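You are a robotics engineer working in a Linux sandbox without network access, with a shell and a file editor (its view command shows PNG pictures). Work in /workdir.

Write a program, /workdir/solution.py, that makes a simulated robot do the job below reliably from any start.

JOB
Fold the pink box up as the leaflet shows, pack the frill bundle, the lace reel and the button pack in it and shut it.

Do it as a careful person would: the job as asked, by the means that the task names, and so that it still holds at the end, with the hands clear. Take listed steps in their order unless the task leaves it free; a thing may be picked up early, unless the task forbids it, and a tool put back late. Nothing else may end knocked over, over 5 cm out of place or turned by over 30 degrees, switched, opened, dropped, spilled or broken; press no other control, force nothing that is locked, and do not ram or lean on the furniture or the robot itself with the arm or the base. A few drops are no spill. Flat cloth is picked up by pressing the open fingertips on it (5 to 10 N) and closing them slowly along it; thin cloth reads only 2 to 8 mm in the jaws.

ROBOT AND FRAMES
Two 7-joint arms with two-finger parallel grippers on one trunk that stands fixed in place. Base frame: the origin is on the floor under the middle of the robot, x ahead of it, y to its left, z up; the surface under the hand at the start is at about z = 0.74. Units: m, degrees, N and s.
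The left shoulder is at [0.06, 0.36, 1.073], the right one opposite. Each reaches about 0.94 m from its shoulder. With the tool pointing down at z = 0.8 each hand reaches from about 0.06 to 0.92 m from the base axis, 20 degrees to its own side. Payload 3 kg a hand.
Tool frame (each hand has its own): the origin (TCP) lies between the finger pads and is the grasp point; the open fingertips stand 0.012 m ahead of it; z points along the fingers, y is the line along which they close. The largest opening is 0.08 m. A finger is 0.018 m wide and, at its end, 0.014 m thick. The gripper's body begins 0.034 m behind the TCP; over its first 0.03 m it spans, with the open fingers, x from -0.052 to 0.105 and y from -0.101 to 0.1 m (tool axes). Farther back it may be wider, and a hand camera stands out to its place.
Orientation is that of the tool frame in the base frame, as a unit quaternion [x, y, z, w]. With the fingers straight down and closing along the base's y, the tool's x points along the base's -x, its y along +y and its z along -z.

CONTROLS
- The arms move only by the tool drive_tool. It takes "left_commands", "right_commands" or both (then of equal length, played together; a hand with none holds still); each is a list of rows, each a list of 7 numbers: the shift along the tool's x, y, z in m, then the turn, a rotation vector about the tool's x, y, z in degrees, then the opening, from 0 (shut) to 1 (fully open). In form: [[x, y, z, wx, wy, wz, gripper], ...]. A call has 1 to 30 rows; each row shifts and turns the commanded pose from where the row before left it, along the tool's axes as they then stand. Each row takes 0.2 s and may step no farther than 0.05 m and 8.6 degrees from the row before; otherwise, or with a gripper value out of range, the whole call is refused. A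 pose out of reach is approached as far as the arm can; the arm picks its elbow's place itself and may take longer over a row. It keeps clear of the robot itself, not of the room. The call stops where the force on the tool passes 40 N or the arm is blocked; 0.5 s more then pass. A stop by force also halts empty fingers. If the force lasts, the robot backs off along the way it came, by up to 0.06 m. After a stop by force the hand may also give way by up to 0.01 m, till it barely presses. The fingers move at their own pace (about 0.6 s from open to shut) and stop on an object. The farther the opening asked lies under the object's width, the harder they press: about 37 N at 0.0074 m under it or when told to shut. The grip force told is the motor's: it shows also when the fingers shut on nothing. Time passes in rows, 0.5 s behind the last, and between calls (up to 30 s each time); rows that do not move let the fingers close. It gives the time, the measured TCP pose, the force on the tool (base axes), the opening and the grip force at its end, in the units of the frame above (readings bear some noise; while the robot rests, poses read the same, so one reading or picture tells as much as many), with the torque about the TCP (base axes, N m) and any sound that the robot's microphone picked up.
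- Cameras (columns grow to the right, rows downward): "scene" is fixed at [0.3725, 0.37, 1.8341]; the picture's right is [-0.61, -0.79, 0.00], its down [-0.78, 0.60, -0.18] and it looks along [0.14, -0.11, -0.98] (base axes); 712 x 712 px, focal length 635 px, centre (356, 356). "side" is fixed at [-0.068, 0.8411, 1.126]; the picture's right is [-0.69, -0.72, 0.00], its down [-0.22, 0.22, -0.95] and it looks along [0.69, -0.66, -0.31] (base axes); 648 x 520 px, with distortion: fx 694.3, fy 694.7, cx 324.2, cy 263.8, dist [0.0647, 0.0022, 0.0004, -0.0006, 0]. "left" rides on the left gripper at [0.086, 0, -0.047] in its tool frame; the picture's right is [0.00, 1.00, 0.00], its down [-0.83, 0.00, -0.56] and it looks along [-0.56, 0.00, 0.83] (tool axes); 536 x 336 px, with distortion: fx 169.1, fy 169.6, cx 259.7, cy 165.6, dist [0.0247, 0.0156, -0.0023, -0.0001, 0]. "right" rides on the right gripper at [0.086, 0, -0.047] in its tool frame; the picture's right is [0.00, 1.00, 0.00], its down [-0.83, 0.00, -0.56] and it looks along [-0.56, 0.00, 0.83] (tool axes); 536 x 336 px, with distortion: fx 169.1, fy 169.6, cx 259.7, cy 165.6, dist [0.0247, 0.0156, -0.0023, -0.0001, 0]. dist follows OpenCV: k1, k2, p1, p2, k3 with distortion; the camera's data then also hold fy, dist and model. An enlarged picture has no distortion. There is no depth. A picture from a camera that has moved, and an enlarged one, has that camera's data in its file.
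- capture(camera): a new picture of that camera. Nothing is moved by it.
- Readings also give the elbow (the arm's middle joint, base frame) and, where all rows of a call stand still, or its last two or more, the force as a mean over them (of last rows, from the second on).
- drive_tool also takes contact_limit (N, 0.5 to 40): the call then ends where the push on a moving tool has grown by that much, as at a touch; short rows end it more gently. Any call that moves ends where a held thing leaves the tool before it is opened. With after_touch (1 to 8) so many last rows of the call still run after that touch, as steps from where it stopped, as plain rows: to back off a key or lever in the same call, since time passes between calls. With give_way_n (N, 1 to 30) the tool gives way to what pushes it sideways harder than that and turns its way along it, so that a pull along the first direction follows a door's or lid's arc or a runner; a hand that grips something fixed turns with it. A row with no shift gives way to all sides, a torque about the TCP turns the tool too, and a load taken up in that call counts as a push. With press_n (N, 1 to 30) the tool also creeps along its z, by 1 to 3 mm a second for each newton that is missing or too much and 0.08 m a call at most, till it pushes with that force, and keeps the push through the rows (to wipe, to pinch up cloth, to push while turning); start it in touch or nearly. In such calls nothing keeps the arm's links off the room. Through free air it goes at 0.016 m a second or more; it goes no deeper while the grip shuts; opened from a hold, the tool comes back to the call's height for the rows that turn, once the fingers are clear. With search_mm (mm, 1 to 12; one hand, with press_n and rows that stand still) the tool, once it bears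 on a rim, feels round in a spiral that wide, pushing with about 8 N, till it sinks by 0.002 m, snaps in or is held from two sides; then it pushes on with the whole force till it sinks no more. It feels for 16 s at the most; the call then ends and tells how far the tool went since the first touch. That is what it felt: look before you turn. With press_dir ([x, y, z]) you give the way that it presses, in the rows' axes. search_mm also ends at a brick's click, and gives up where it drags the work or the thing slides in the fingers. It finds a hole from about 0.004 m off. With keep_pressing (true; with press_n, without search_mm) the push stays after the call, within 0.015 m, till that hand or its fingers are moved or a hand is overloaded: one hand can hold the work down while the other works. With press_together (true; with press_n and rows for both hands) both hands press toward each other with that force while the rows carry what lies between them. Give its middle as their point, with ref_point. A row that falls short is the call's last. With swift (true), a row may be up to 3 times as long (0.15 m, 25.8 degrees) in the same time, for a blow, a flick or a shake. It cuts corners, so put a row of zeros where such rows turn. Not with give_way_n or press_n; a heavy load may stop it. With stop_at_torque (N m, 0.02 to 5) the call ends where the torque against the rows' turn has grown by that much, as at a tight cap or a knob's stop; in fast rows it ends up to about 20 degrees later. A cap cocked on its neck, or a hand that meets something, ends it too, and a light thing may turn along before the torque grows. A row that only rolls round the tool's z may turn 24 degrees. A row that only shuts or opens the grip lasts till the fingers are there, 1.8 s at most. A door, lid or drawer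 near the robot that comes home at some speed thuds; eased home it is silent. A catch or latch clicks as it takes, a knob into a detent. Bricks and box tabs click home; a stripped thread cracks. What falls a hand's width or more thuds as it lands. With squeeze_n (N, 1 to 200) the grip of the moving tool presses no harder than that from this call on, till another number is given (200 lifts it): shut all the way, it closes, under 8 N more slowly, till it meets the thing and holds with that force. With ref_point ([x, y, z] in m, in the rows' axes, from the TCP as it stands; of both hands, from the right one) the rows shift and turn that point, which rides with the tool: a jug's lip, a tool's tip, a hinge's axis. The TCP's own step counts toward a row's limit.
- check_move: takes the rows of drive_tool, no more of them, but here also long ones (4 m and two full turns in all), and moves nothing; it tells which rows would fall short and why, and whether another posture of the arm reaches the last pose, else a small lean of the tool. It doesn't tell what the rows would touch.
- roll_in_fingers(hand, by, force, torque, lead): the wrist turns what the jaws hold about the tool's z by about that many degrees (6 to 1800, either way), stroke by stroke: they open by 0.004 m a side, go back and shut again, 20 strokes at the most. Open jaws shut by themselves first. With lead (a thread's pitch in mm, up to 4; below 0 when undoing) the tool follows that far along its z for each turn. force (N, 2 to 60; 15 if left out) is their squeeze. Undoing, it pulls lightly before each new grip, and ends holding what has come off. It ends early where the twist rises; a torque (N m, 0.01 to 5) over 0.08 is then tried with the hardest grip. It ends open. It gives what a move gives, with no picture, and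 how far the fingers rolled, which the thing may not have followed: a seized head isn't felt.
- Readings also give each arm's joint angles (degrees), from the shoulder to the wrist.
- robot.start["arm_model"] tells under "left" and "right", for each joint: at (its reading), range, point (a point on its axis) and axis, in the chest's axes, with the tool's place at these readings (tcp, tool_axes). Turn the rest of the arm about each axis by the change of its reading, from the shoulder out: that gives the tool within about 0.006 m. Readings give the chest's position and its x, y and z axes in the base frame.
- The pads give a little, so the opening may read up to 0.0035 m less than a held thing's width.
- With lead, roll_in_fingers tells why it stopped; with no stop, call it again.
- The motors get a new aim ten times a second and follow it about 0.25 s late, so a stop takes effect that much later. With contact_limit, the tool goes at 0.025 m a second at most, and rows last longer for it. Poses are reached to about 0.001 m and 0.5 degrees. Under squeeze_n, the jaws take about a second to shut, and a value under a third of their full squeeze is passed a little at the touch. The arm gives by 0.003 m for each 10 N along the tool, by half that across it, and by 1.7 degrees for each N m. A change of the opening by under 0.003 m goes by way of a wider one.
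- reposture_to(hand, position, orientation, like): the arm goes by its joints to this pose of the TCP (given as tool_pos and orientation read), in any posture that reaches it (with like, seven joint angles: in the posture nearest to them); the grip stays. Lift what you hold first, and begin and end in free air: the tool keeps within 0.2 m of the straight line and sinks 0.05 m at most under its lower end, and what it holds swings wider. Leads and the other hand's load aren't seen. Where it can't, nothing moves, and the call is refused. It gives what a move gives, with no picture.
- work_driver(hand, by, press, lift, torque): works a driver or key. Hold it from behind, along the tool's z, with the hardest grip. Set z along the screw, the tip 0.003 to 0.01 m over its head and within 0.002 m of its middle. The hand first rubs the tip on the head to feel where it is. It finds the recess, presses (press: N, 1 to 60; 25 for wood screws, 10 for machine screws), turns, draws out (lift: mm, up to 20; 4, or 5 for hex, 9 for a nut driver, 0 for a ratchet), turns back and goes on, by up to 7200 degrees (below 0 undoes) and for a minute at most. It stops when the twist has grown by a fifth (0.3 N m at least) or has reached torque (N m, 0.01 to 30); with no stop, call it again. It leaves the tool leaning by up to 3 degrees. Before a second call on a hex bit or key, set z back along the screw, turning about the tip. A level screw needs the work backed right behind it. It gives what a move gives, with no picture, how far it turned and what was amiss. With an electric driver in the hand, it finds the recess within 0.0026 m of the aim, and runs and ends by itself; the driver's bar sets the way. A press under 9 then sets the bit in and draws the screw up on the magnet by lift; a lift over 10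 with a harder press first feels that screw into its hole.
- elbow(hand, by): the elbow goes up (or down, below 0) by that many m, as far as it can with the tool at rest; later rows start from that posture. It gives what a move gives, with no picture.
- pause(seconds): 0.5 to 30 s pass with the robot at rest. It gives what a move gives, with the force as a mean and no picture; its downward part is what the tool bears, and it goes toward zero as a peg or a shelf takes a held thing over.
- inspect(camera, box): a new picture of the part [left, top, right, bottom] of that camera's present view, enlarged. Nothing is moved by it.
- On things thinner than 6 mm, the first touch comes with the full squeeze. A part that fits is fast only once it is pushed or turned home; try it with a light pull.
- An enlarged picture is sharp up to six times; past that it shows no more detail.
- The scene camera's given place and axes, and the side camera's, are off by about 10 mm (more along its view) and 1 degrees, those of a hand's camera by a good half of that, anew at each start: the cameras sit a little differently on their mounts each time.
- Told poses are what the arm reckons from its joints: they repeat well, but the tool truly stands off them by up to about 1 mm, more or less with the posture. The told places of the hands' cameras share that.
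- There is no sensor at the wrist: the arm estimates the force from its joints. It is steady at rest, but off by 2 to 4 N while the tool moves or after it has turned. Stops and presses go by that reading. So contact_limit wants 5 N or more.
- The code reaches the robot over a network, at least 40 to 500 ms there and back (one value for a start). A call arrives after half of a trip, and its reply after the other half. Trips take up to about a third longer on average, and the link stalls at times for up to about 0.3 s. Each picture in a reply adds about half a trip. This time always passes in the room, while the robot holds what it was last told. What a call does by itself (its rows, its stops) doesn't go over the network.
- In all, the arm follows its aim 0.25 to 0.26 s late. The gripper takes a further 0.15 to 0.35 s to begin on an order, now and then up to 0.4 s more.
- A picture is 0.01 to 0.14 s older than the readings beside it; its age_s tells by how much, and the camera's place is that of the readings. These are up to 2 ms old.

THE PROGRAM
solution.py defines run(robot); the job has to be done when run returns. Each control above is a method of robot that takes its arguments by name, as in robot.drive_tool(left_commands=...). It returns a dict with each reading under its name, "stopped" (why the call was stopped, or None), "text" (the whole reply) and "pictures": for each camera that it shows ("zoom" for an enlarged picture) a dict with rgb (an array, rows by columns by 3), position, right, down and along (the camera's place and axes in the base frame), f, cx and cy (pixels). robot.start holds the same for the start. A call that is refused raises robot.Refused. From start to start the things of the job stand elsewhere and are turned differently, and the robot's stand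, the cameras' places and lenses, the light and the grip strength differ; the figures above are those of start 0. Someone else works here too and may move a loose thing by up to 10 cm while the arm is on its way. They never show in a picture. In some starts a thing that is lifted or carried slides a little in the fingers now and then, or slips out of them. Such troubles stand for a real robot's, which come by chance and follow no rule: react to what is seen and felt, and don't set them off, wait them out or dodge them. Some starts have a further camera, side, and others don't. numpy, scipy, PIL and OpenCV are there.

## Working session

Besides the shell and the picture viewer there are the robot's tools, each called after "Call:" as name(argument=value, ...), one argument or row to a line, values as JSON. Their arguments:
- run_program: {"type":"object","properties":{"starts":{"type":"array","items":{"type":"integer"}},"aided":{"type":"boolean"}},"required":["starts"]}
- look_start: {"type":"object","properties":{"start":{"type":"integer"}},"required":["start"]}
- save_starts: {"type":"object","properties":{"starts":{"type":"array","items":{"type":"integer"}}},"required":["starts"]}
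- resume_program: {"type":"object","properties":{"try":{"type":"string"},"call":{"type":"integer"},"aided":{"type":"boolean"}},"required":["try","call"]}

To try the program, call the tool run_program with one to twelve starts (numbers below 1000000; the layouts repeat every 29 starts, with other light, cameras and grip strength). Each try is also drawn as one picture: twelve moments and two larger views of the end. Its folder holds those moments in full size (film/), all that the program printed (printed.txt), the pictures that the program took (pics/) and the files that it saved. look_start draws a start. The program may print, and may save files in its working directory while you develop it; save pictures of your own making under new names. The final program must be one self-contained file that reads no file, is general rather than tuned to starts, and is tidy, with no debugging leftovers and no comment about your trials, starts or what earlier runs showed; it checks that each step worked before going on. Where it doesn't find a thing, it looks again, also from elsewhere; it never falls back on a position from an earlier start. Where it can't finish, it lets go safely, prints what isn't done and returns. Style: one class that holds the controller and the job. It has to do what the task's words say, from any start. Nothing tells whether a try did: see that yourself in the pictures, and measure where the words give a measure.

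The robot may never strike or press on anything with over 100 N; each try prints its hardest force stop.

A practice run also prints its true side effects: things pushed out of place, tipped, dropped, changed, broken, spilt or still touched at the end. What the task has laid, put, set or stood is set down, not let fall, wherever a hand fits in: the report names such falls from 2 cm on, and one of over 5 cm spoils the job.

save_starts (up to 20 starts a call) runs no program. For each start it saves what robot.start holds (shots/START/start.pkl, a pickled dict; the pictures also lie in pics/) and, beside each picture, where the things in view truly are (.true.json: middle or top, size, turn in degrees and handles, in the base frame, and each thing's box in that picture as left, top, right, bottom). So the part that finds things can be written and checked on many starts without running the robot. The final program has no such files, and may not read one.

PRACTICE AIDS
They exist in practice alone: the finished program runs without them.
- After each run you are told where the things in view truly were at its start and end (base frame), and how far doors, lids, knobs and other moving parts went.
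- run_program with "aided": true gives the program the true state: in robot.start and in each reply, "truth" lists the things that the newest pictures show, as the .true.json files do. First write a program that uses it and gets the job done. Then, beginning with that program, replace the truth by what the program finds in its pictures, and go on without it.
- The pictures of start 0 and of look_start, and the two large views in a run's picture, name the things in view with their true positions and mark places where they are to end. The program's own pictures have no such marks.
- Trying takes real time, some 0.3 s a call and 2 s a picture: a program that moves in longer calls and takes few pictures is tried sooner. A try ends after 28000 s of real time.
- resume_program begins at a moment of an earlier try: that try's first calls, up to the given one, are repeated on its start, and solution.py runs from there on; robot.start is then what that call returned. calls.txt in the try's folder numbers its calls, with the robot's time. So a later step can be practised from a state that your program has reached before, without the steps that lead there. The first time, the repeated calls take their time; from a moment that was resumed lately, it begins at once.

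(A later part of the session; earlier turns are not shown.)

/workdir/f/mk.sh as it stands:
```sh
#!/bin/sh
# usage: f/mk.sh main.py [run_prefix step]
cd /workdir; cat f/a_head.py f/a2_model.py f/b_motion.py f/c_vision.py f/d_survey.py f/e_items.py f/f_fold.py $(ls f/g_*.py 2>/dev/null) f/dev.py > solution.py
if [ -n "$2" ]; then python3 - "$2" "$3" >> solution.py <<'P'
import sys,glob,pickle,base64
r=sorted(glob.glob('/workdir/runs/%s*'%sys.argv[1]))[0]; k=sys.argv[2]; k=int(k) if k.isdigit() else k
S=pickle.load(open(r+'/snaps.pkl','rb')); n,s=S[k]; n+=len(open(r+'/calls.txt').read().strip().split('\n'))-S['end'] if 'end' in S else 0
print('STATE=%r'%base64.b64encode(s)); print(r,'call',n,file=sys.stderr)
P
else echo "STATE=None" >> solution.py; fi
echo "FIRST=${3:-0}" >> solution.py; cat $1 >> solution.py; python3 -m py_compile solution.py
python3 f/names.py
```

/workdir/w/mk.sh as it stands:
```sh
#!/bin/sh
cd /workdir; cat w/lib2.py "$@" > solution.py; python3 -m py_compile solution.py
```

View /workdir/w/v.png

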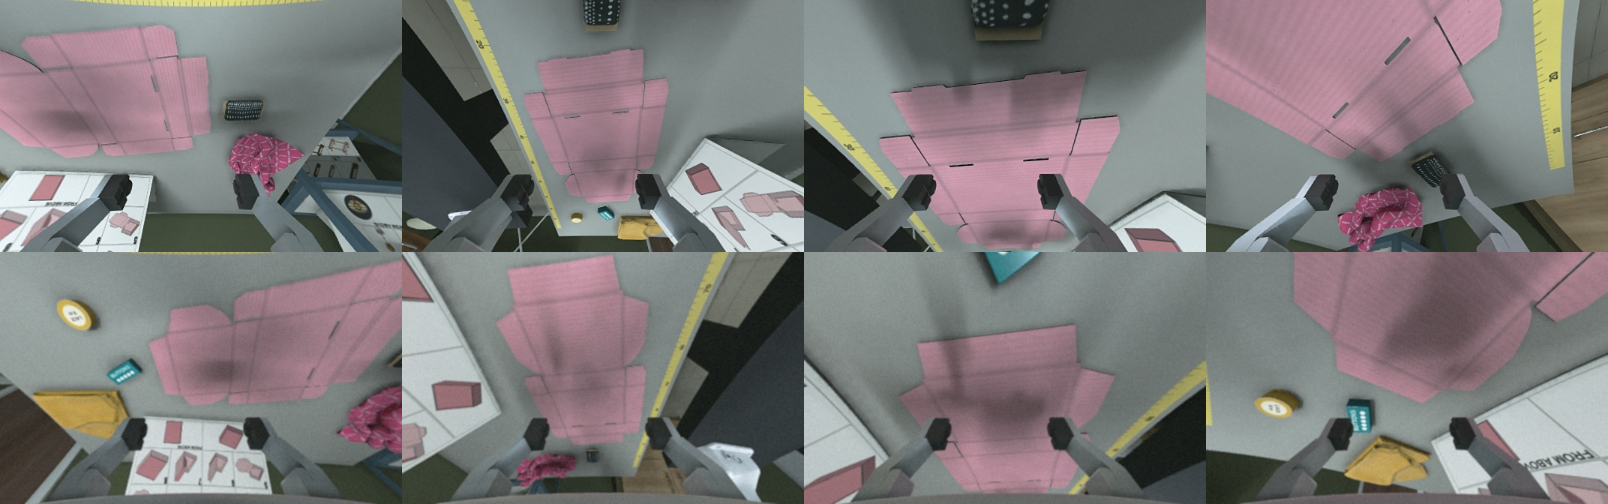

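```bash
cd /workdir; ls f w; cat mk.sh f/fin.sh; wc -l f/*.py; cat f/a_head.py f/a2_model.py
```

```text
f:
a2_model.py
a_head.py
air.py
ang.py
b_motion.py
c_vision.py
d_survey.py
data.py
dev.py
dry.py
e.py
e_items.py
ed.py
f_fold.py
fin.sh
g_lid.py
g_z.py
m1.py
m2.py
mk.sh
names.py
off.py
old_fold.txt
old_fold2.txt
p1.py
t1.py
t10.py
t11.py
t12.py
t13.py
t14.py
t15.py
t2.py
t3.py
t4.py
t5.py
t6.py
t7.py
t8.py
t9.py

w:
blank.png
close.py
close2.py
close3.py
e1.py
e10.py
e11.py
e12.py
e13.py
e14.py
e15.py
e16.py
e17.py
e2.py
e3.py
e4.py
e5.py
e6.py
e7.py
e8.py
e9.py
f_bak1
f_bak2
flap.py
front.py
geo.py
ik.py
kin.py
leaf.png
lg.py
lib.py
lib2.py
lid.py
lim.py
m0.png
m1.png
m2.png
mk.sh
mont.py
rect.npy
rect.png
rect.py
top.py
tr.py
v.png
v.py
#!/bin/sh
cd /workdir; cat f/a_head.py f/a2_model.py > solution.py; echo >> solution.py
cat f/b_motion.py f/c_vision.py f/d_survey.py f/e_items.py f/f_fold.py f/g_lid.py f/g_z.py >> solution.py
printf '\n\ndef run(robot):\n    BoxPacker(robot).run()\n' >> solution.py
python3 -m py_compile solution.py; python3 f/names.py
    79 f/a2_model.py
    71 f/a_head.py
    33 f/air.py
     9 f/ang.py
   218 f/b_motion.py
   286 f/c_vision.py
   108 f/d_survey.py
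    11 f/data.py
   107 f/dev.py
    51 f/dry.py
   106 f/e.py
   124 f/e_items.py
     4 f/ed.py
   218 f/f_fold.py
   176 f/g_lid.py
    58 f/g_z.py
     2 f/m1.py
    13 f/m2.py
    14 f/names.py
    32 f/off.py
    22 f/p1.py
    15 f/t1.py
    18 f/t10.py
     9 f/t11.py
    19 f/t12.py
    31 f/t13.py
    35 f/t14.py
     8 f/t15.py
    26 f/t2.py
    27 f/t3.py
    20 f/t4.py
    13 f/t5.py
    16 f/t6.py
    13 f/t7.py
    17 f/t8.py
    11 f/t9.py
  2020 total
"""Folds the pink mailer box, packs frill bundle, lace reel and button pack in it and shuts it.

Lengths are in mm and angles in degrees. Poses of the fingertips are given in the box frame: its
origin lies on the table under the middle of the box's base, X points toward the robot, Y toward
the lid and Z up. The arm at the front wall's end is FRONT, the one at the lid's end is LID.
"""
import re

import cv2
import numpy as np
from scipy import ndimage
from scipy.spatial.transform import Rotation

EX, EY, EZ = np.eye(3)
ARMS = FRONT, LID = -1, 1
SIDES = FAR, NEAR = -1, 1
HANDS = ('left', 'right')
TABLE = 740.0       # height of the table's top
TIP = 12.0          # from the TCP to the fingertips
FINGER = 14.0       # a fingertip's thickness
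HALF_PAD = 9.0      # half a fingertip's width
HALF_CARD = 1.33    # half the card's thickness
TRIES = 5           # for each step of the job


def sin(angle):
    return np.sin(np.radians(angle))


def cos(angle):
    return np.cos(np.radians(angle))


def vec(*values):
    return np.array(values, float)


def turn(rotation_vector):
    return Rotation.from_rotvec(rotation_vector, degrees=True).as_matrix()


def turn_between(first, second):
    return Rotation.from_matrix(first.T @ second).as_rotvec(degrees=True)


def wrap(angle, period=360.0):
    return (angle + period / 2) % period - period / 2


def tool_pose(tip, along, camera, gap=None):
    """TCP, tool axes and opening for fingertips at tip that point along, the hand camera on the given side."""
    z = along / np.linalg.norm(along)
    x = camera - z * (camera @ z)
    x = x / np.linalg.norm(x)
    return tip - TIP * z, np.column_stack([x, np.cross(z, x), z]), gap


def heading(angle):
    return vec(cos(angle), sin(angle))


def underside(angle):
    """The outer normal of a panel that has been raised by angle, as (out, up)."""
    return vec(sin(angle), -cos(angle))


def leading_corner(angle, lean, length, lap):
    """Where, as (out, up) from the crease, the corner of a leaning finger is that pushes a panel from outside."""
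    edge = length * heading(angle) + HALF_CARD * underside(angle)
    return edge - lap * (vec(sin(lean), cos(lean)) if angle + lean < 90 else heading(angle))


def on_lid(back, lid, along, out=0):
    """Y and Z of the place along the lid from its crease and out from its middle plane, at these creases' angles."""
    return vec(81.5, HALF_CARD) + 53.2 * heading(back) + along * heading(back + lid) + out * underside(back + lid)


def mirrored(half):
    return half + [(-x, y) for x, y in reversed(half)]


def oblong(length, width):
    return mirrored([(length / 2, -width / 2), (length / 2, width / 2)])


def blank_panels():
    """Each panel of the flat blank: its parent, a point on its crease, the way out from there, its outline."""
    panels = {
        'base': (None, (0, 0), (0, 0), mirrored([(101.5, -81.5), (101.5, 81.5)])),
        'front wall': ('base', (0, -81.5), (0, -1), mirrored([(103, -134.5), (103, -81.5)])),
        'wall top': ('front wall', (0, -134.5), (0, -1), mirrored([(99, -141.3), (99, -134.5)])),
        'inner wall': ('wall top', (0, -141.3), (0, -1), mirrored(
            [(38, -194), (39, -197), (72.5, -197), (73.5, -194), (95.7, -194), (99, -141.3)])),
        'back wall': ('base', (0, 81.5), (0, 1), mirrored([(101.2, 81.5), (101.2, 134.7)])),
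        'lid': ('back wall', (0, 134.7), (0, 1), mirrored([(98, 134.7), (98, 287.7)])),
        'flap': ('lid', (0, 287.7), (0, 1), mirrored([(92.6, 287.7), (80.6, 332)])),
    }
    wing = [(97.2, 141), (106.7, 142.7), (113.7, 147.5), (125, 158.7), (133.7, 172.5),
            (142.5, 189.7), (142.5, 262.5), (97.2, 281)]
    wall = [(101.5, -79.6), (154.7, -79.6), (154.7, 77), (101.5, 77)]
    ear = [(105, 78.3), (105, 138.5), (142.9, 138.5), (152.9, 118.5), (152.9, 78.3)]
    for side in (FAR, NEAR):
        panels['side', side] = 'base', (side * 101.5, 0), (side, 0), vec(*wall) * (side, 1)
        panels['wing', side] = 'lid', (side * 97.2, 0), (side, 0), vec(*wing) * (side, 1)
        for end in (FRONT, LID):
            panels['ear', side, end] = ('side', side), (0, end * 78.3), (0, end), vec(*ear) * (side, end) - (0, 1.3)
    return panels


def spaced(outline, spacing):
    """Points along a closed outline, its corners among them."""
    corners = vec(*outline)
    return np.vstack([np.linspace(start, end, int(np.linalg.norm(end - start) / spacing) + 1, endpoint=False)
                      for start, end in zip(corners, np.roll(corners, -1, axis=0))])


BOX = 'pink box'
PANELS = blank_panels()
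PANEL_RIMS = [spaced(panel[3], 6) for panel in PANELS.values()]
CREASES = list(PANELS)[1:]
CREASE_AXES = np.cross([(*PANELS[name][2], 0) for name in CREASES], EZ)
# Panels that come in pairs: X of the crease, width, and Y of the place where the fingers work on them.
PAIRS = {'side': (101.5, 53.0, 0), 'wing': (97.2, 45.3, 224)}
# The table that the blank needs while it is slid and while it is folded.
BLANK_AREA = mirrored([(125, -235), (170, -150), (170, 150), (155, 290), (110, 370)])
WORK_AREA = mirrored([(150, -300), (210, -230), (250, -40), (250, 200), (190, 315)])

# The items' length and width, their outlines at two heights, and their X, Y and yaw in the box.
ITEMS = {'frill bundle': (100, 52), 'lace reel': (52, 52), 'button pack': (80, 40)}
RING = [(26 * cos(angle), 26 * sin(angle)) for angle in range(0, 360, 15)]
ITEM_RIMS = {
    'frill bundle': {10: oblong(84, 52), 20: oblong(76, 44)},
    'lace reel': {0: RING, 20: RING},
    'button pack': {0: oblong(80, 40), 20: oblong(80, 40)},
}
PACKED = {'frill bundle': (-31, -17, 0), 'lace reel': (-36, 43, 90), 'button pack': (49, 30, 90)}
ITEM_HEIGHT = 20.0
GRASP_HEIGHT = 9.0

# The left shoulder, and the distances from it between which the fingers can grasp straight down.
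SHOULDER = (60, 360)
NEAREST, FARTHEST = 325, 735

# How far a camera may sit off its told mount, and a flat blank off its rough fit.
MOUNT_SPREAD = vec(6, 6, 6, 0.6, 0.6, 0.6)
FLAT_SPREAD = vec(30, 30, 10, *[0.01] * len(CREASES))

# The table as a grid of cells, in the base frame.
CELL = 5
MAP = np.stack(np.meshgrid(range(200, 900, CELL), range(-750, 750, CELL), [TABLE], indexing='ij'), axis=-1)[:, :, 0]cat: mk.sh: No such file or directory
```

```bash
cd /workdir; cat f/c_vision.py f/d_survey.py
```

```text
    # ---------------------------------------------------------------- pictures

    def take(self, camera):
        picture = self.robot.capture(camera=camera)['pictures'][camera]
        view = {'camera': camera, 'position': vec(*picture['position']) * 1000,
                'axes': vec(picture['right'], picture['down'], picture['along']),
                'focal': vec(picture['f'], picture.get('fy', picture['f'])),
                'centre': vec(picture['cx'], picture['cy']) - 0.5, 'dist': picture.get('dist', [0] * 5)}
        rgb = cv2.GaussianBlur(picture['rgb'].astype(np.float32), (0, 0), 0.7) + 1
        if camera not in self.white:
            self.white[camera] = self.table_colour(view, rgb)
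        view['rgb'] = rgb / self.white[camera]
        if camera in HANDS:
            view['rgb'][self.own_fingers(view, rgb.shape[:2])] = np.nan
        return view

    def table_colour(self, view, rgb):
        spots = self.project(view, MAP[::2, ::2]).reshape(-1, 2)
        colours = np.column_stack([self.sample(rgb[..., channel], spots) for channel in range(3)])
        colours = colours[np.isfinite(colours[:, 0])]
        grey = colours[np.ptp(colours, axis=1) < 0.2 * colours.max(axis=1)]
        return np.median(grey[grey[:, 1] >= np.median(grey[:, 1]) * 0.8], axis=0).astype(np.float32)

    def own_fingers(self, view, size):
        """The part of a hand camera's picture that the gripper itself fills."""
        position, axes = self.measured(view['camera'])
        half = self.reading[view['camera'] + '_finger_gap'] * 500
        parts = [[(x * wide, side * (half + y), z) for x in (-1, 1) for wide, y, z in
                  ((12, -4, 15), (12, 18, 15), (14, 31, -20), (14, 31, -36), (14, -4, -36))] for side in (-1, 1)]
        parts.append([(x, y, -31) for x in (-30, 30) for y in (-75, 75)] + [(0, y, -60) for y in (-75, 75)])
        mask = np.zeros(size, np.uint8)
        for corners in parts:
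            pixels = self.project(view, position + vec(*corners) @ axes.T)
            cv2.fillConvexPoly(mask, cv2.convexHull(pixels.astype(np.int32)), 1)
        return ndimage.binary_dilation(mask, iterations=7)

    def project(self, view, points, mount=None):
        """Pixels of base-frame points; mount is the camera's shift and turn from where it is said to be."""
        mount = self.mounts[view['camera']] if mount is None else mount
        local = ((points - view['position']) @ view['axes'].T - mount[:3]) @ turn(mount[3:])
        x, y = np.moveaxis(np.clip(local[..., :2] / np.maximum(local[..., 2:], 1), -2.5, 2.5), -1, 0)
        k1, k2, p1, p2, k3 = view['dist']
        r2 = x * x + y * y
        scale = 1 + r2 * (k1 + r2 * (k2 + r2 * k3)) + 2 * (p1 * y + p2 * x)
        return np.stack([x * scale + p2 * r2, y * scale + p1 * r2], axis=-1) * view['focal'] + view['centre']

    @staticmethod
    def sample(image, pixels):
        return ndimage.map_coordinates(image, [pixels[..., 1], pixels[..., 0]], order=1, cval=np.nan)

    @staticmethod
    def likeness(view, thing):
        """From 0 to 1, how much each pixel has the thing's colour; NaN where the gripper hides the view."""
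        if thing not in view:
            red, green, blue = np.moveaxis(view['rgb'], -1, 0)
            total = red + green + blue
            if thing == BOX:
                pink = (red - 2 * green + blue) / total / 0.14
                value = np.minimum(pink, 5 - 2 * pink)
            elif thing == 'lace reel':
                value = (np.minimum(red, green) - blue) / total / 0.11 - 0.2
            elif thing == 'button pack':
                value = (np.minimum(green, blue) - red) / total / 0.2
                value = np.maximum(value, ndimage.binary_fill_holes(value > 0.7))
            else:
                bright, height = np.nan_to_num(total, nan=3), view['position'][2] - TABLE
                size, darkest_shade = int(max(5, 1300 / height)) | 1, np.interp(height, (120, 300), (0.5, 0.66))
                ground, dots = ndimage.grey_opening(bright, size), ndimage.grey_closing(bright, size)
                around = ndimage.uniform_filter(ndimage.grey_closing(ground, 111), 31)
                tint = np.maximum(red - blue, blue - red - 0.06 * total).clip(0) / total
                value = np.minimum((darkest_shade - (2 * ground - dots) / around) / 0.25, 1.2) - 14 * tint
            view[thing] = np.clip(value, 0, 1)
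        return view[thing]

    # ---------------------------------------------------------------- finding things

    def frames(self, thing, state):
        """Axes and origin of each plate of a thing whose state is x, y, yaw and its creases' angles."""
        axes = turn(EZ * state[2]) @ self.handedness()
        if thing != BOX:
            return axes[None], vec(state[0], state[1], TABLE)[None]
        placed = {'base': (axes, vec(state[0], state[1], TABLE + HALF_CARD))}
        for name, bend in zip(CREASES, turn(CREASE_AXES * state[3:, None])):
            parent, crease = PANELS[name][0], vec(*PANELS[name][1], 0)
            axes, origin = placed[parent]
            placed[name] = axes @ bend, origin + axes @ (crease - bend @ crease)
        return tuple(np.array(part) for part in zip(*placed.values()))

    def rims(self, thing, state, view):
        """Points along the edges of the thing's coloured faces: in their plates' axes, and the plate of each."""
        if thing != BOX:
            loops = [np.insert(spaced(rim, 4), 2, height, axis=1) for height, rim in ITEM_RIMS[thing].items()]
            plates = [0] * len(loops)
        else:
            axes, origins = self.frames(thing, state)
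            facing = np.sign(np.sum((view['position'] - origins) * axes[:, :, 2], axis=1))
            loops = [np.insert(rim, 2, face * depth, axis=1)
                     for rim, face in zip(PANEL_RIMS, facing) for depth in (0, HALF_CARD)]
            plates = np.arange(len(loops)) // 2
        tangents = np.vstack([np.roll(loop, -1, axis=0) - loop for loop in loops])
        return np.vstack(loops) + tangents / 2, tangents, np.repeat(plates, [len(loop) for loop in loops])

    def placed(self, thing, state, points, plates):
        axes, origins = self.frames(thing, state)
        return np.einsum('nij,nj->ni', axes[plates], points) + origins[plates]

    def silhouette(self, thing, state, view):
        """The thing's mask in a view, three times enlarged."""
        points, tangents, plates = self.rims(thing, state, view)
        pixels = self.project(view, self.placed(thing, state, points - tangents / 2, plates))
        mask = np.zeros(np.multiply(view['rgb'].shape[:2], 3), np.uint8)
        for plate in np.unique(plates):
            hull = cv2.convexHull(np.round((pixels[plates == plate] * 3 + 1) * 8).astype(np.int32))
            cv2.fillConvexPoly(mask, hull, 1, shift=3)
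        return mask

    def contour(self, thing, state, view, reach):
        """Points of the thing's outline in a view, their outward normals, and where the picture has that edge."""
        points, tangents, plates = self.rims(thing, state, view)
        pixels = self.project(view, self.placed(thing, state, points, plates))
        ahead = self.project(view, self.placed(thing, state, points + tangents / 2, plates)) - pixels
        length = np.linalg.norm(ahead, axis=1)
        normals = ahead[:, ::-1] * (1, -1) / (length[:, None] + 1e-9)
        across = pixels[:, None] + normals[:, None] * vec(-2.5, -0.8, 0.8, 2.5)[:, None]
        mask = self.silhouette(thing, state, view)
        covered = ndimage.map_coordinates(mask, (across * 3 + 1).T[::-1], order=0, cval=1).T
        outward = (covered == (1, 1, 0, 0)).all(axis=1) * 1 - (covered == (0, 0, 1, 1)).all(axis=1)
        normals *= outward[:, None]
        offsets = np.arange(-reach - 1.5, reach + 1.6, 0.5)
        profile = self.sample(self.likeness(view, thing), pixels[:, None] + normals[:, None] * offsets[:, None])
        keep = (outward != 0) & (length > 0.2) & np.isfinite(profile).all(axis=1)
        drop, offsets = (profile[keep, :-6] - profile[keep, 6:]), offsets[3:-3]
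        best = np.argmax(drop * (1 - 0.4 * (offsets / reach) ** 2), axis=1)
        weight = np.maximum(drop - 0.6 * drop[np.arange(len(drop)), best, None], 0)
        weight *= np.abs(offsets - offsets[best, None]) < 2.1
        shift = np.where(drop[np.arange(len(drop)), best] > 0.3, weight @ offsets / (weight.sum(axis=1) + 1e-9), np.nan)
        return points[keep], plates[keep], normals[keep], pixels[keep] + normals[keep] * shift[:, None], shift

    def fit(self, thing, state, spread, views, cameras=(), reaches=(9, 6, 4, 3, 3)):
        """Fits a state, known to about spread, to the thing's outline; the named cameras' mounts are fitted too.

        Returns the state and the share of the outline that the pictures bear out.
        """
        size = len(state)
        prior = np.concatenate([state, *(self.mounts[camera] for camera in cameras)])
        spread = np.concatenate([spread, *(MOUNT_SPREAD * (1 if camera in HANDS else 2) for camera in cameras)])
        values = prior.copy()

        def misfit(values, matches):
            mounts = dict(zip(cameras, values[size:].reshape(-1, 6)))
            axes, origins = self.frames(thing, values[:size])
            parts = []
            for view, (points, plates, normals, seen) in zip(views, matches):
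                world = np.einsum('nij,nj->ni', axes[plates], points) + origins[plates]
                parts.append(np.sum((self.project(view, world, mounts.get(view['camera'])) - seen) * normals, axis=1))
            return np.concatenate(parts)

        for reach in reaches:
            contours = [self.contour(thing, values[:size], view, reach) for view in views]
            matches = [[part[np.isfinite(found[-1])] for part in found[:-1]] for found in contours]
            for _ in range(2):
                errors = misfit(values, matches)
                nudged = [misfit(values + step, matches) for step in np.diag(spread / 100)]
                slopes = 100 * (np.column_stack(nudged) - errors[:, None])
                weights = 1 / (1 + (errors / (reach / 3)) ** 2) ** 2 / (reach / 3) ** 2
                change = np.linalg.solve(slopes.T * weights @ slopes + np.eye(len(values)),
                                         (prior - values) / spread - slopes.T * weights @ errors)
                values = values + change * spread
            self.mounts.update(zip(cameras, values[size:].reshape(-1, 6)))
        return values[:size], self.borne_out(thing, values[:size], views)

    def borne_out(self, thing, state, views):
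        shifts = np.concatenate([self.contour(thing, state, view, 4)[-1] for view in views])
        return np.sum(np.abs(shifts) < 2) / max(len(shifts), 30)

    def search(self, thing, state, views, spots, yaws):
        """The spot and yaw at which the thing's colour is on it and not around it, and how well (up to 1)."""
        home = np.concatenate([(0, 0, 0), state[3:]])
        if thing == BOX:
            points, _, plates = self.rims(thing, state, views[0])
            rim = self.placed(thing, home, points, plates)
            middles = np.array([rim[plates == plate].mean(axis=0) for plate in np.unique(plates)])
            inside = (rim + 0.3 * (middles[plates] - rim))[::23]
            hull = rim[cv2.convexHull(rim[:, :2].astype(np.float32), returnPoints=False)[:, 0]]
            outside = np.insert(spaced(hull[:, :2] + 25 * np.sign(hull[:, :2]), 60), 2, TABLE, axis=1)
        else:
            rim = spaced(ITEM_RIMS[thing][ITEM_HEIGHT], 25)[::2 if thing == 'lace reel' else 1]
            inside = np.insert(rim * (1 - 8 / np.ptp(rim, axis=0)), 2, TABLE + ITEM_HEIGHT, axis=1)
            outside = np.insert(rim * (1 + 30 / np.ptp(rim, axis=0)), 2, TABLE + ITEM_HEIGHT / 2, axis=1)
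            if thing == 'lace reel':
                outside = np.vstack([outside[::3], inside * (0.4, 0.4, 1)])
        best = state, -np.inf
        for yaw in yaws:
            world = np.vstack([inside, outside]) @ turn(EZ * yaw).T + np.insert(spots, 2, 0, axis=1)[:, None]
            total, count = 0, 0.1
            for view in views:
                seen = self.sample(self.likeness(view, thing), self.project(view, world))
                on, around = seen[:, :len(inside)], seen[:, len(inside):]
                known = np.isfinite(on).mean(axis=1) * np.isfinite(around).mean(axis=1)
                known *= self.steepness(view, world[:, 0]) ** 3
                inner, square, outer = (np.nansum(part, axis=1) / (np.isfinite(part).sum(axis=1) + 1e-6)
                                        for part in (on, on ** 2, around))
                patchy = np.sqrt(np.abs(square - inner ** 2))
                total, count = total + known * (inner - outer - patchy / 2), count + known
            scores = total / count
            if scores.max() > best[1]:
                best = np.concatenate([spots[scores.argmax()], [yaw], state[3:]]), scores.max()
        return best

    @staticmethod
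    def steepness(view, points):
        return (view['position'][2] - points[..., 2]) / np.linalg.norm(view['position'] - points, axis=-1)

    @staticmethod
    def spots_around(place, reach, spacing):
        offsets = np.arange(-reach, reach + 1, spacing)
        return np.stack(np.meshgrid(place[0] + offsets, place[1] + offsets), axis=-1).reshape(-1, 2)

    def find_item(self, name, views, spots):
        """The item's x, y and yaw if it shows at one of the spots, else None."""
        yaws = [0] if name == 'lace reel' else range(0, 180, 20)
        state, _ = self.search(name, np.zeros(3), views, spots, yaws)
        yaws = [0] if name == 'lace reel' else state[2] + np.arange(-16, 17, 4)
        state, score = self.search(name, state, views, self.spots_around(state, 12, 2), yaws)
        if score < 0.3:
            return None
        fits = [self.fit(name, state + (*along * heading(state[2]), 0), vec(3, 3, 4), views, reaches=(5, 4, 3))
                for along in (0, -7, 7, -14, 14)]
        return max(fits, key=lambda found: found[1])[0]

    def overlap(self, state, views):
        """The pink pixels within the box's silhouette, less the others."""
        return sum(np.nansum((2 * self.likeness(view, BOX) - 1) * self.silhouette(BOX, state, view)[1::3, 1::3])
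                   for view in views)

    def find_box(self, views, loose):
        """Fits the box to the views, trying out the loose creases' angles; True if the pictures bear it out."""
        spread = np.concatenate([(10, 10, 4), [10 if name in loose else 3 for name in CREASES]])
        fits = [self.fit(BOX, self.box, spread, views)]
        if fits[0][1] < 0.8:
            state, _ = self.search(BOX, self.box, views, self.spots_around(self.box, 126, 7),
                                   self.box[2] + np.arange(-30, 31, 3))
            fits.append(self.fit(BOX, state, spread, views, reaches=(12, 9, 6, 4, 3)))
        state = max(fits, key=lambda found: found[1])[0]
        for name in loose:
            index = 3 + CREASES.index(name)
            angles = state[index], *range(0, 111, 10)
            guesses = [np.where(np.arange(len(state)) == index, angle, state) for angle in angles]
            gains = vec(*(self.overlap(guess, views) for guess in guesses))
            gains[0] += 60
            state = guesses[gains.argmax()]
        fits.append(self.fit(BOX, state, spread, views, reaches=(6, 4, 3)))
        state, share = max(fits, key=lambda found: found[1])
        if share > 0.6:
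            self.box = state
            self.set_frame(state[:3])
        return share > 0.6

    def angle(self, crease):
        return self.box[3 + CREASES.index(crease)]

    def expect(self, angles):
        for crease, angle in angles.items():
            self.box[3 + CREASES.index(crease)] = angle

    def lookout(self, arm, near=0, rise=0):
        """The path to where a hand's camera has the box in view from the arm's own side."""
        if abs(self.axes[0, 1]) > 0.7:
            pose = self.pose((arm * 280, -20 - near, 190 + rise), camera=arm * EX, gap=80)
        elif arm == LID and self.angle('back wall') > 15:
            pose = self.pose((near, 330, 230 + rise), camera=EY, gap=80)
        else:
            pose = self.pose((near, 35 + arm * 225, 200 + rise), camera=arm * EY, gap=80)
        return self.lifted(arm, 130) + [pose]

    def look(self, *loose):
        """Lifts the hands and puts the box frame on the box as it now stands; loose creases may have any angle."""
        for near, rise in ((0, 0), (-50, 60), (50, 110)):
            self.move_pair(lambda arm: self.lookout(arm, near, rise), still=3)
            self.settle()
            views = [self.take(hand) for hand in HANDS]
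            if self.find_box(views, loose):
                return views
            loose = CREASES
        raise RuntimeError('the box was not made out')

    # ---------------------------------------------------------------- the table

    def aloft(self, arm, x=420, y=450):
        """The path to a pose high over the arm's own side of the table."""
        return self.lifted(arm, 230) + [tool_pose(vec(x, y * self.side_of(arm), TABLE + 290), -EZ - EX / 4, -EX, 80)]

    def overview(self, *place):
        self.move_pair(lambda arm: self.aloft(arm, *place), still=3)
        return [self.take(hand) for hand in HANDS]

    def side_of(self, arm):
        return 1 if self.hand[arm] == 'left' else -1

    def locate_blank(self):
        """Finds the flat blank and which end its lid is at. Returns the views taken."""
        spots = MAP[20:-20:5, 60:-60:5, :2].reshape(-1, 2)
        views = self.overview() + [self.take('scene')]
        rough, _ = self.search(BOX, np.zeros_like(self.box), views, spots, range(0, 360, 12))
        middle = rough[:2] + 70 * heading(rough[2] + 90)
        for back, apart, height, outward in ((40, 190, 230, 0), (0, 170, 200, 90)):
            x = np.clip(middle[0], 470, 600) - back
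            self.move_pair(lambda arm: [self.hover((x, middle[1] + apart * self.side_of(arm)),
                                                   180 - outward * self.side_of(arm), height)], still=3)
            views += [self.take(hand) for hand in HANDS]
        fits = []
        for yaw in (rough[2], rough[2] + 180):
            near = self.spots_around(middle - 70 * heading(yaw + 90), 42, 7)
            state, _ = self.search(BOX, rough, views[3:], near, yaw + np.arange(-12, 13, 3))
            fits.append(self.fit(BOX, state, FLAT_SPREAD, views[3:], reaches=(14, 10, 7, 5)))
        self.box, _ = self.fit(BOX, max(fits, key=lambda found: found[1])[0], FLAT_SPREAD, views[3:], HANDS)
        self.hand = dict(zip(ARMS, HANDS if cos(self.box[2]) < 0 else HANDS[::-1]))
        self.set_frame(self.box[:3])
        return views

    def survey(self):
        """Finds the flat blank, and from several views of it how the cameras truly sit. Returns the high views."""
        for mount in self.mounts.values():
            mount[:] = 0
        views = self.locate_blank()
        close = views[3:]
        if self.borne_out(BOX, self.box, close) < 0.6:
            raise RuntimeError('the flat box was not found')
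        for reach, height, outward in ((210, 70, 90), (200, 110, -55)):
            self.move_pair(lambda arm: [self.hover(self.origin + self.axes @ vec(0, 70 + arm * reach, 0),
                                                   180 - outward * self.side_of(arm), height)], still=3)
            close += [self.take(hand) for hand in HANDS]
        self.box, _ = self.fit(BOX, self.box, FLAT_SPREAD, close, HANDS, (9, 6, 4, 3, 3, 3))
        if min(self.borne_out(BOX, self.box, [view]) for view in close) < 0.5:
            raise RuntimeError('the views of the flat box disagree')
        self.fit(BOX, self.box, FLAT_SPREAD / 1e4, views[2:3], ['scene'], (25, 18, 12, 9, 6, 4, 3))
        self.set_frame(self.box[:3])
        return views

    def footprint(self, outline, place, margin=0):
        """The cells of the table's map that an outline at (x, y, yaw) covers."""
        corners = vec(*outline) @ turn(EZ * place[2])[:2, :2].T + place[:2]
        cells = np.zeros(MAP.shape[:2], np.uint8)
        cv2.fillPoly(cells, [np.round((corners - MAP[0, 0, :2])[:, ::-1] / CELL).astype(np.int32)], 1)
        return self.clearance(cells > 0) <= margin

    @staticmethod
    def clearance(blocked):
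        return np.minimum(cv2.distanceTransform((~blocked).astype(np.uint8), cv2.DIST_L2, 5), 1000) * CELL

    def item_cells(self, name, margin=0):
        return self.footprint(RING if name == 'lace reel' else oblong(*ITEMS[name]), self.items[name], margin)

    def seek(self, name, views=()):
        """Finds an item anywhere on the table: in the views if it shows there, else from one place after another."""
        spots = MAP[::2, ::2][self.table[::2, ::2], :2]
        found = self.find_item(name, views, spots) if views else None
        for place in ((420, 450), (480, 170), (540, 400), (400, 200)):
            if found is None:
                found = self.find_item(name, self.overview(*place), spots)
        if found is None:
            raise RuntimeError(f'the {name} was not found')
        self.items[name] = found

    def seek_items(self, views):
        for name in ITEMS:
            self.seek(name, views)

    def from_above(self, view):
        pixels = self.project(view, MAP)
        return np.log([self.sample(view['rgb'][..., channel], pixels) for channel in range(3)])

    def map_table(self, views):
        """Finds the table by the tape along its edge, the items on it, and the cells where nothing else lies."""
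        tape, bare = np.zeros((2, *MAP.shape[:2]), bool)
        for view in views:
            red, green, blue = colour = self.from_above(view)
            sharp = self.steepness(view, MAP) > 0.59
            even = np.hypot(*np.gradient(green)) < 0.035
            tape |= sharp & (green - blue > 0.35) & (np.abs(red - green) < 0.2) & (green > -0.4)
            grey = (np.ptp(colour, axis=0) < 0.16) & (green > -0.6)
            bare |= ndimage.binary_opening(sharp & even & grey, np.ones((5, 5)))
        row = tape.sum(axis=1).argmax()
        if tape[row].sum() * CELL < 400:
            raise RuntimeError("the table's edge was not made out")
        ends = np.percentile(MAP[row, tape[row], 1], (1, 99))
        self.edge = MAP[row, 0, 0] - 20
        self.table = (MAP[..., 0] > self.edge + 20) & (MAP[..., 1] > ends[0] - 110) & (MAP[..., 1] < ends[1] + 110)
        self.seek_items([view for view in views if view['camera'] in HANDS])
        bare |= np.any([self.footprint(panel[3], self.box, 15) for panel in PANELS.values()], axis=0)
        bare |= np.any([self.item_cells(name, 12) for name in ITEMS], axis=0) | (MAP[..., 0] < self.edge + 45)
        parts, _ = ndimage.label(bare & self.table)
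        self.bare = ndimage.binary_closing(parts == np.bincount(parts[parts > 0]).argmax(), iterations=2)
```

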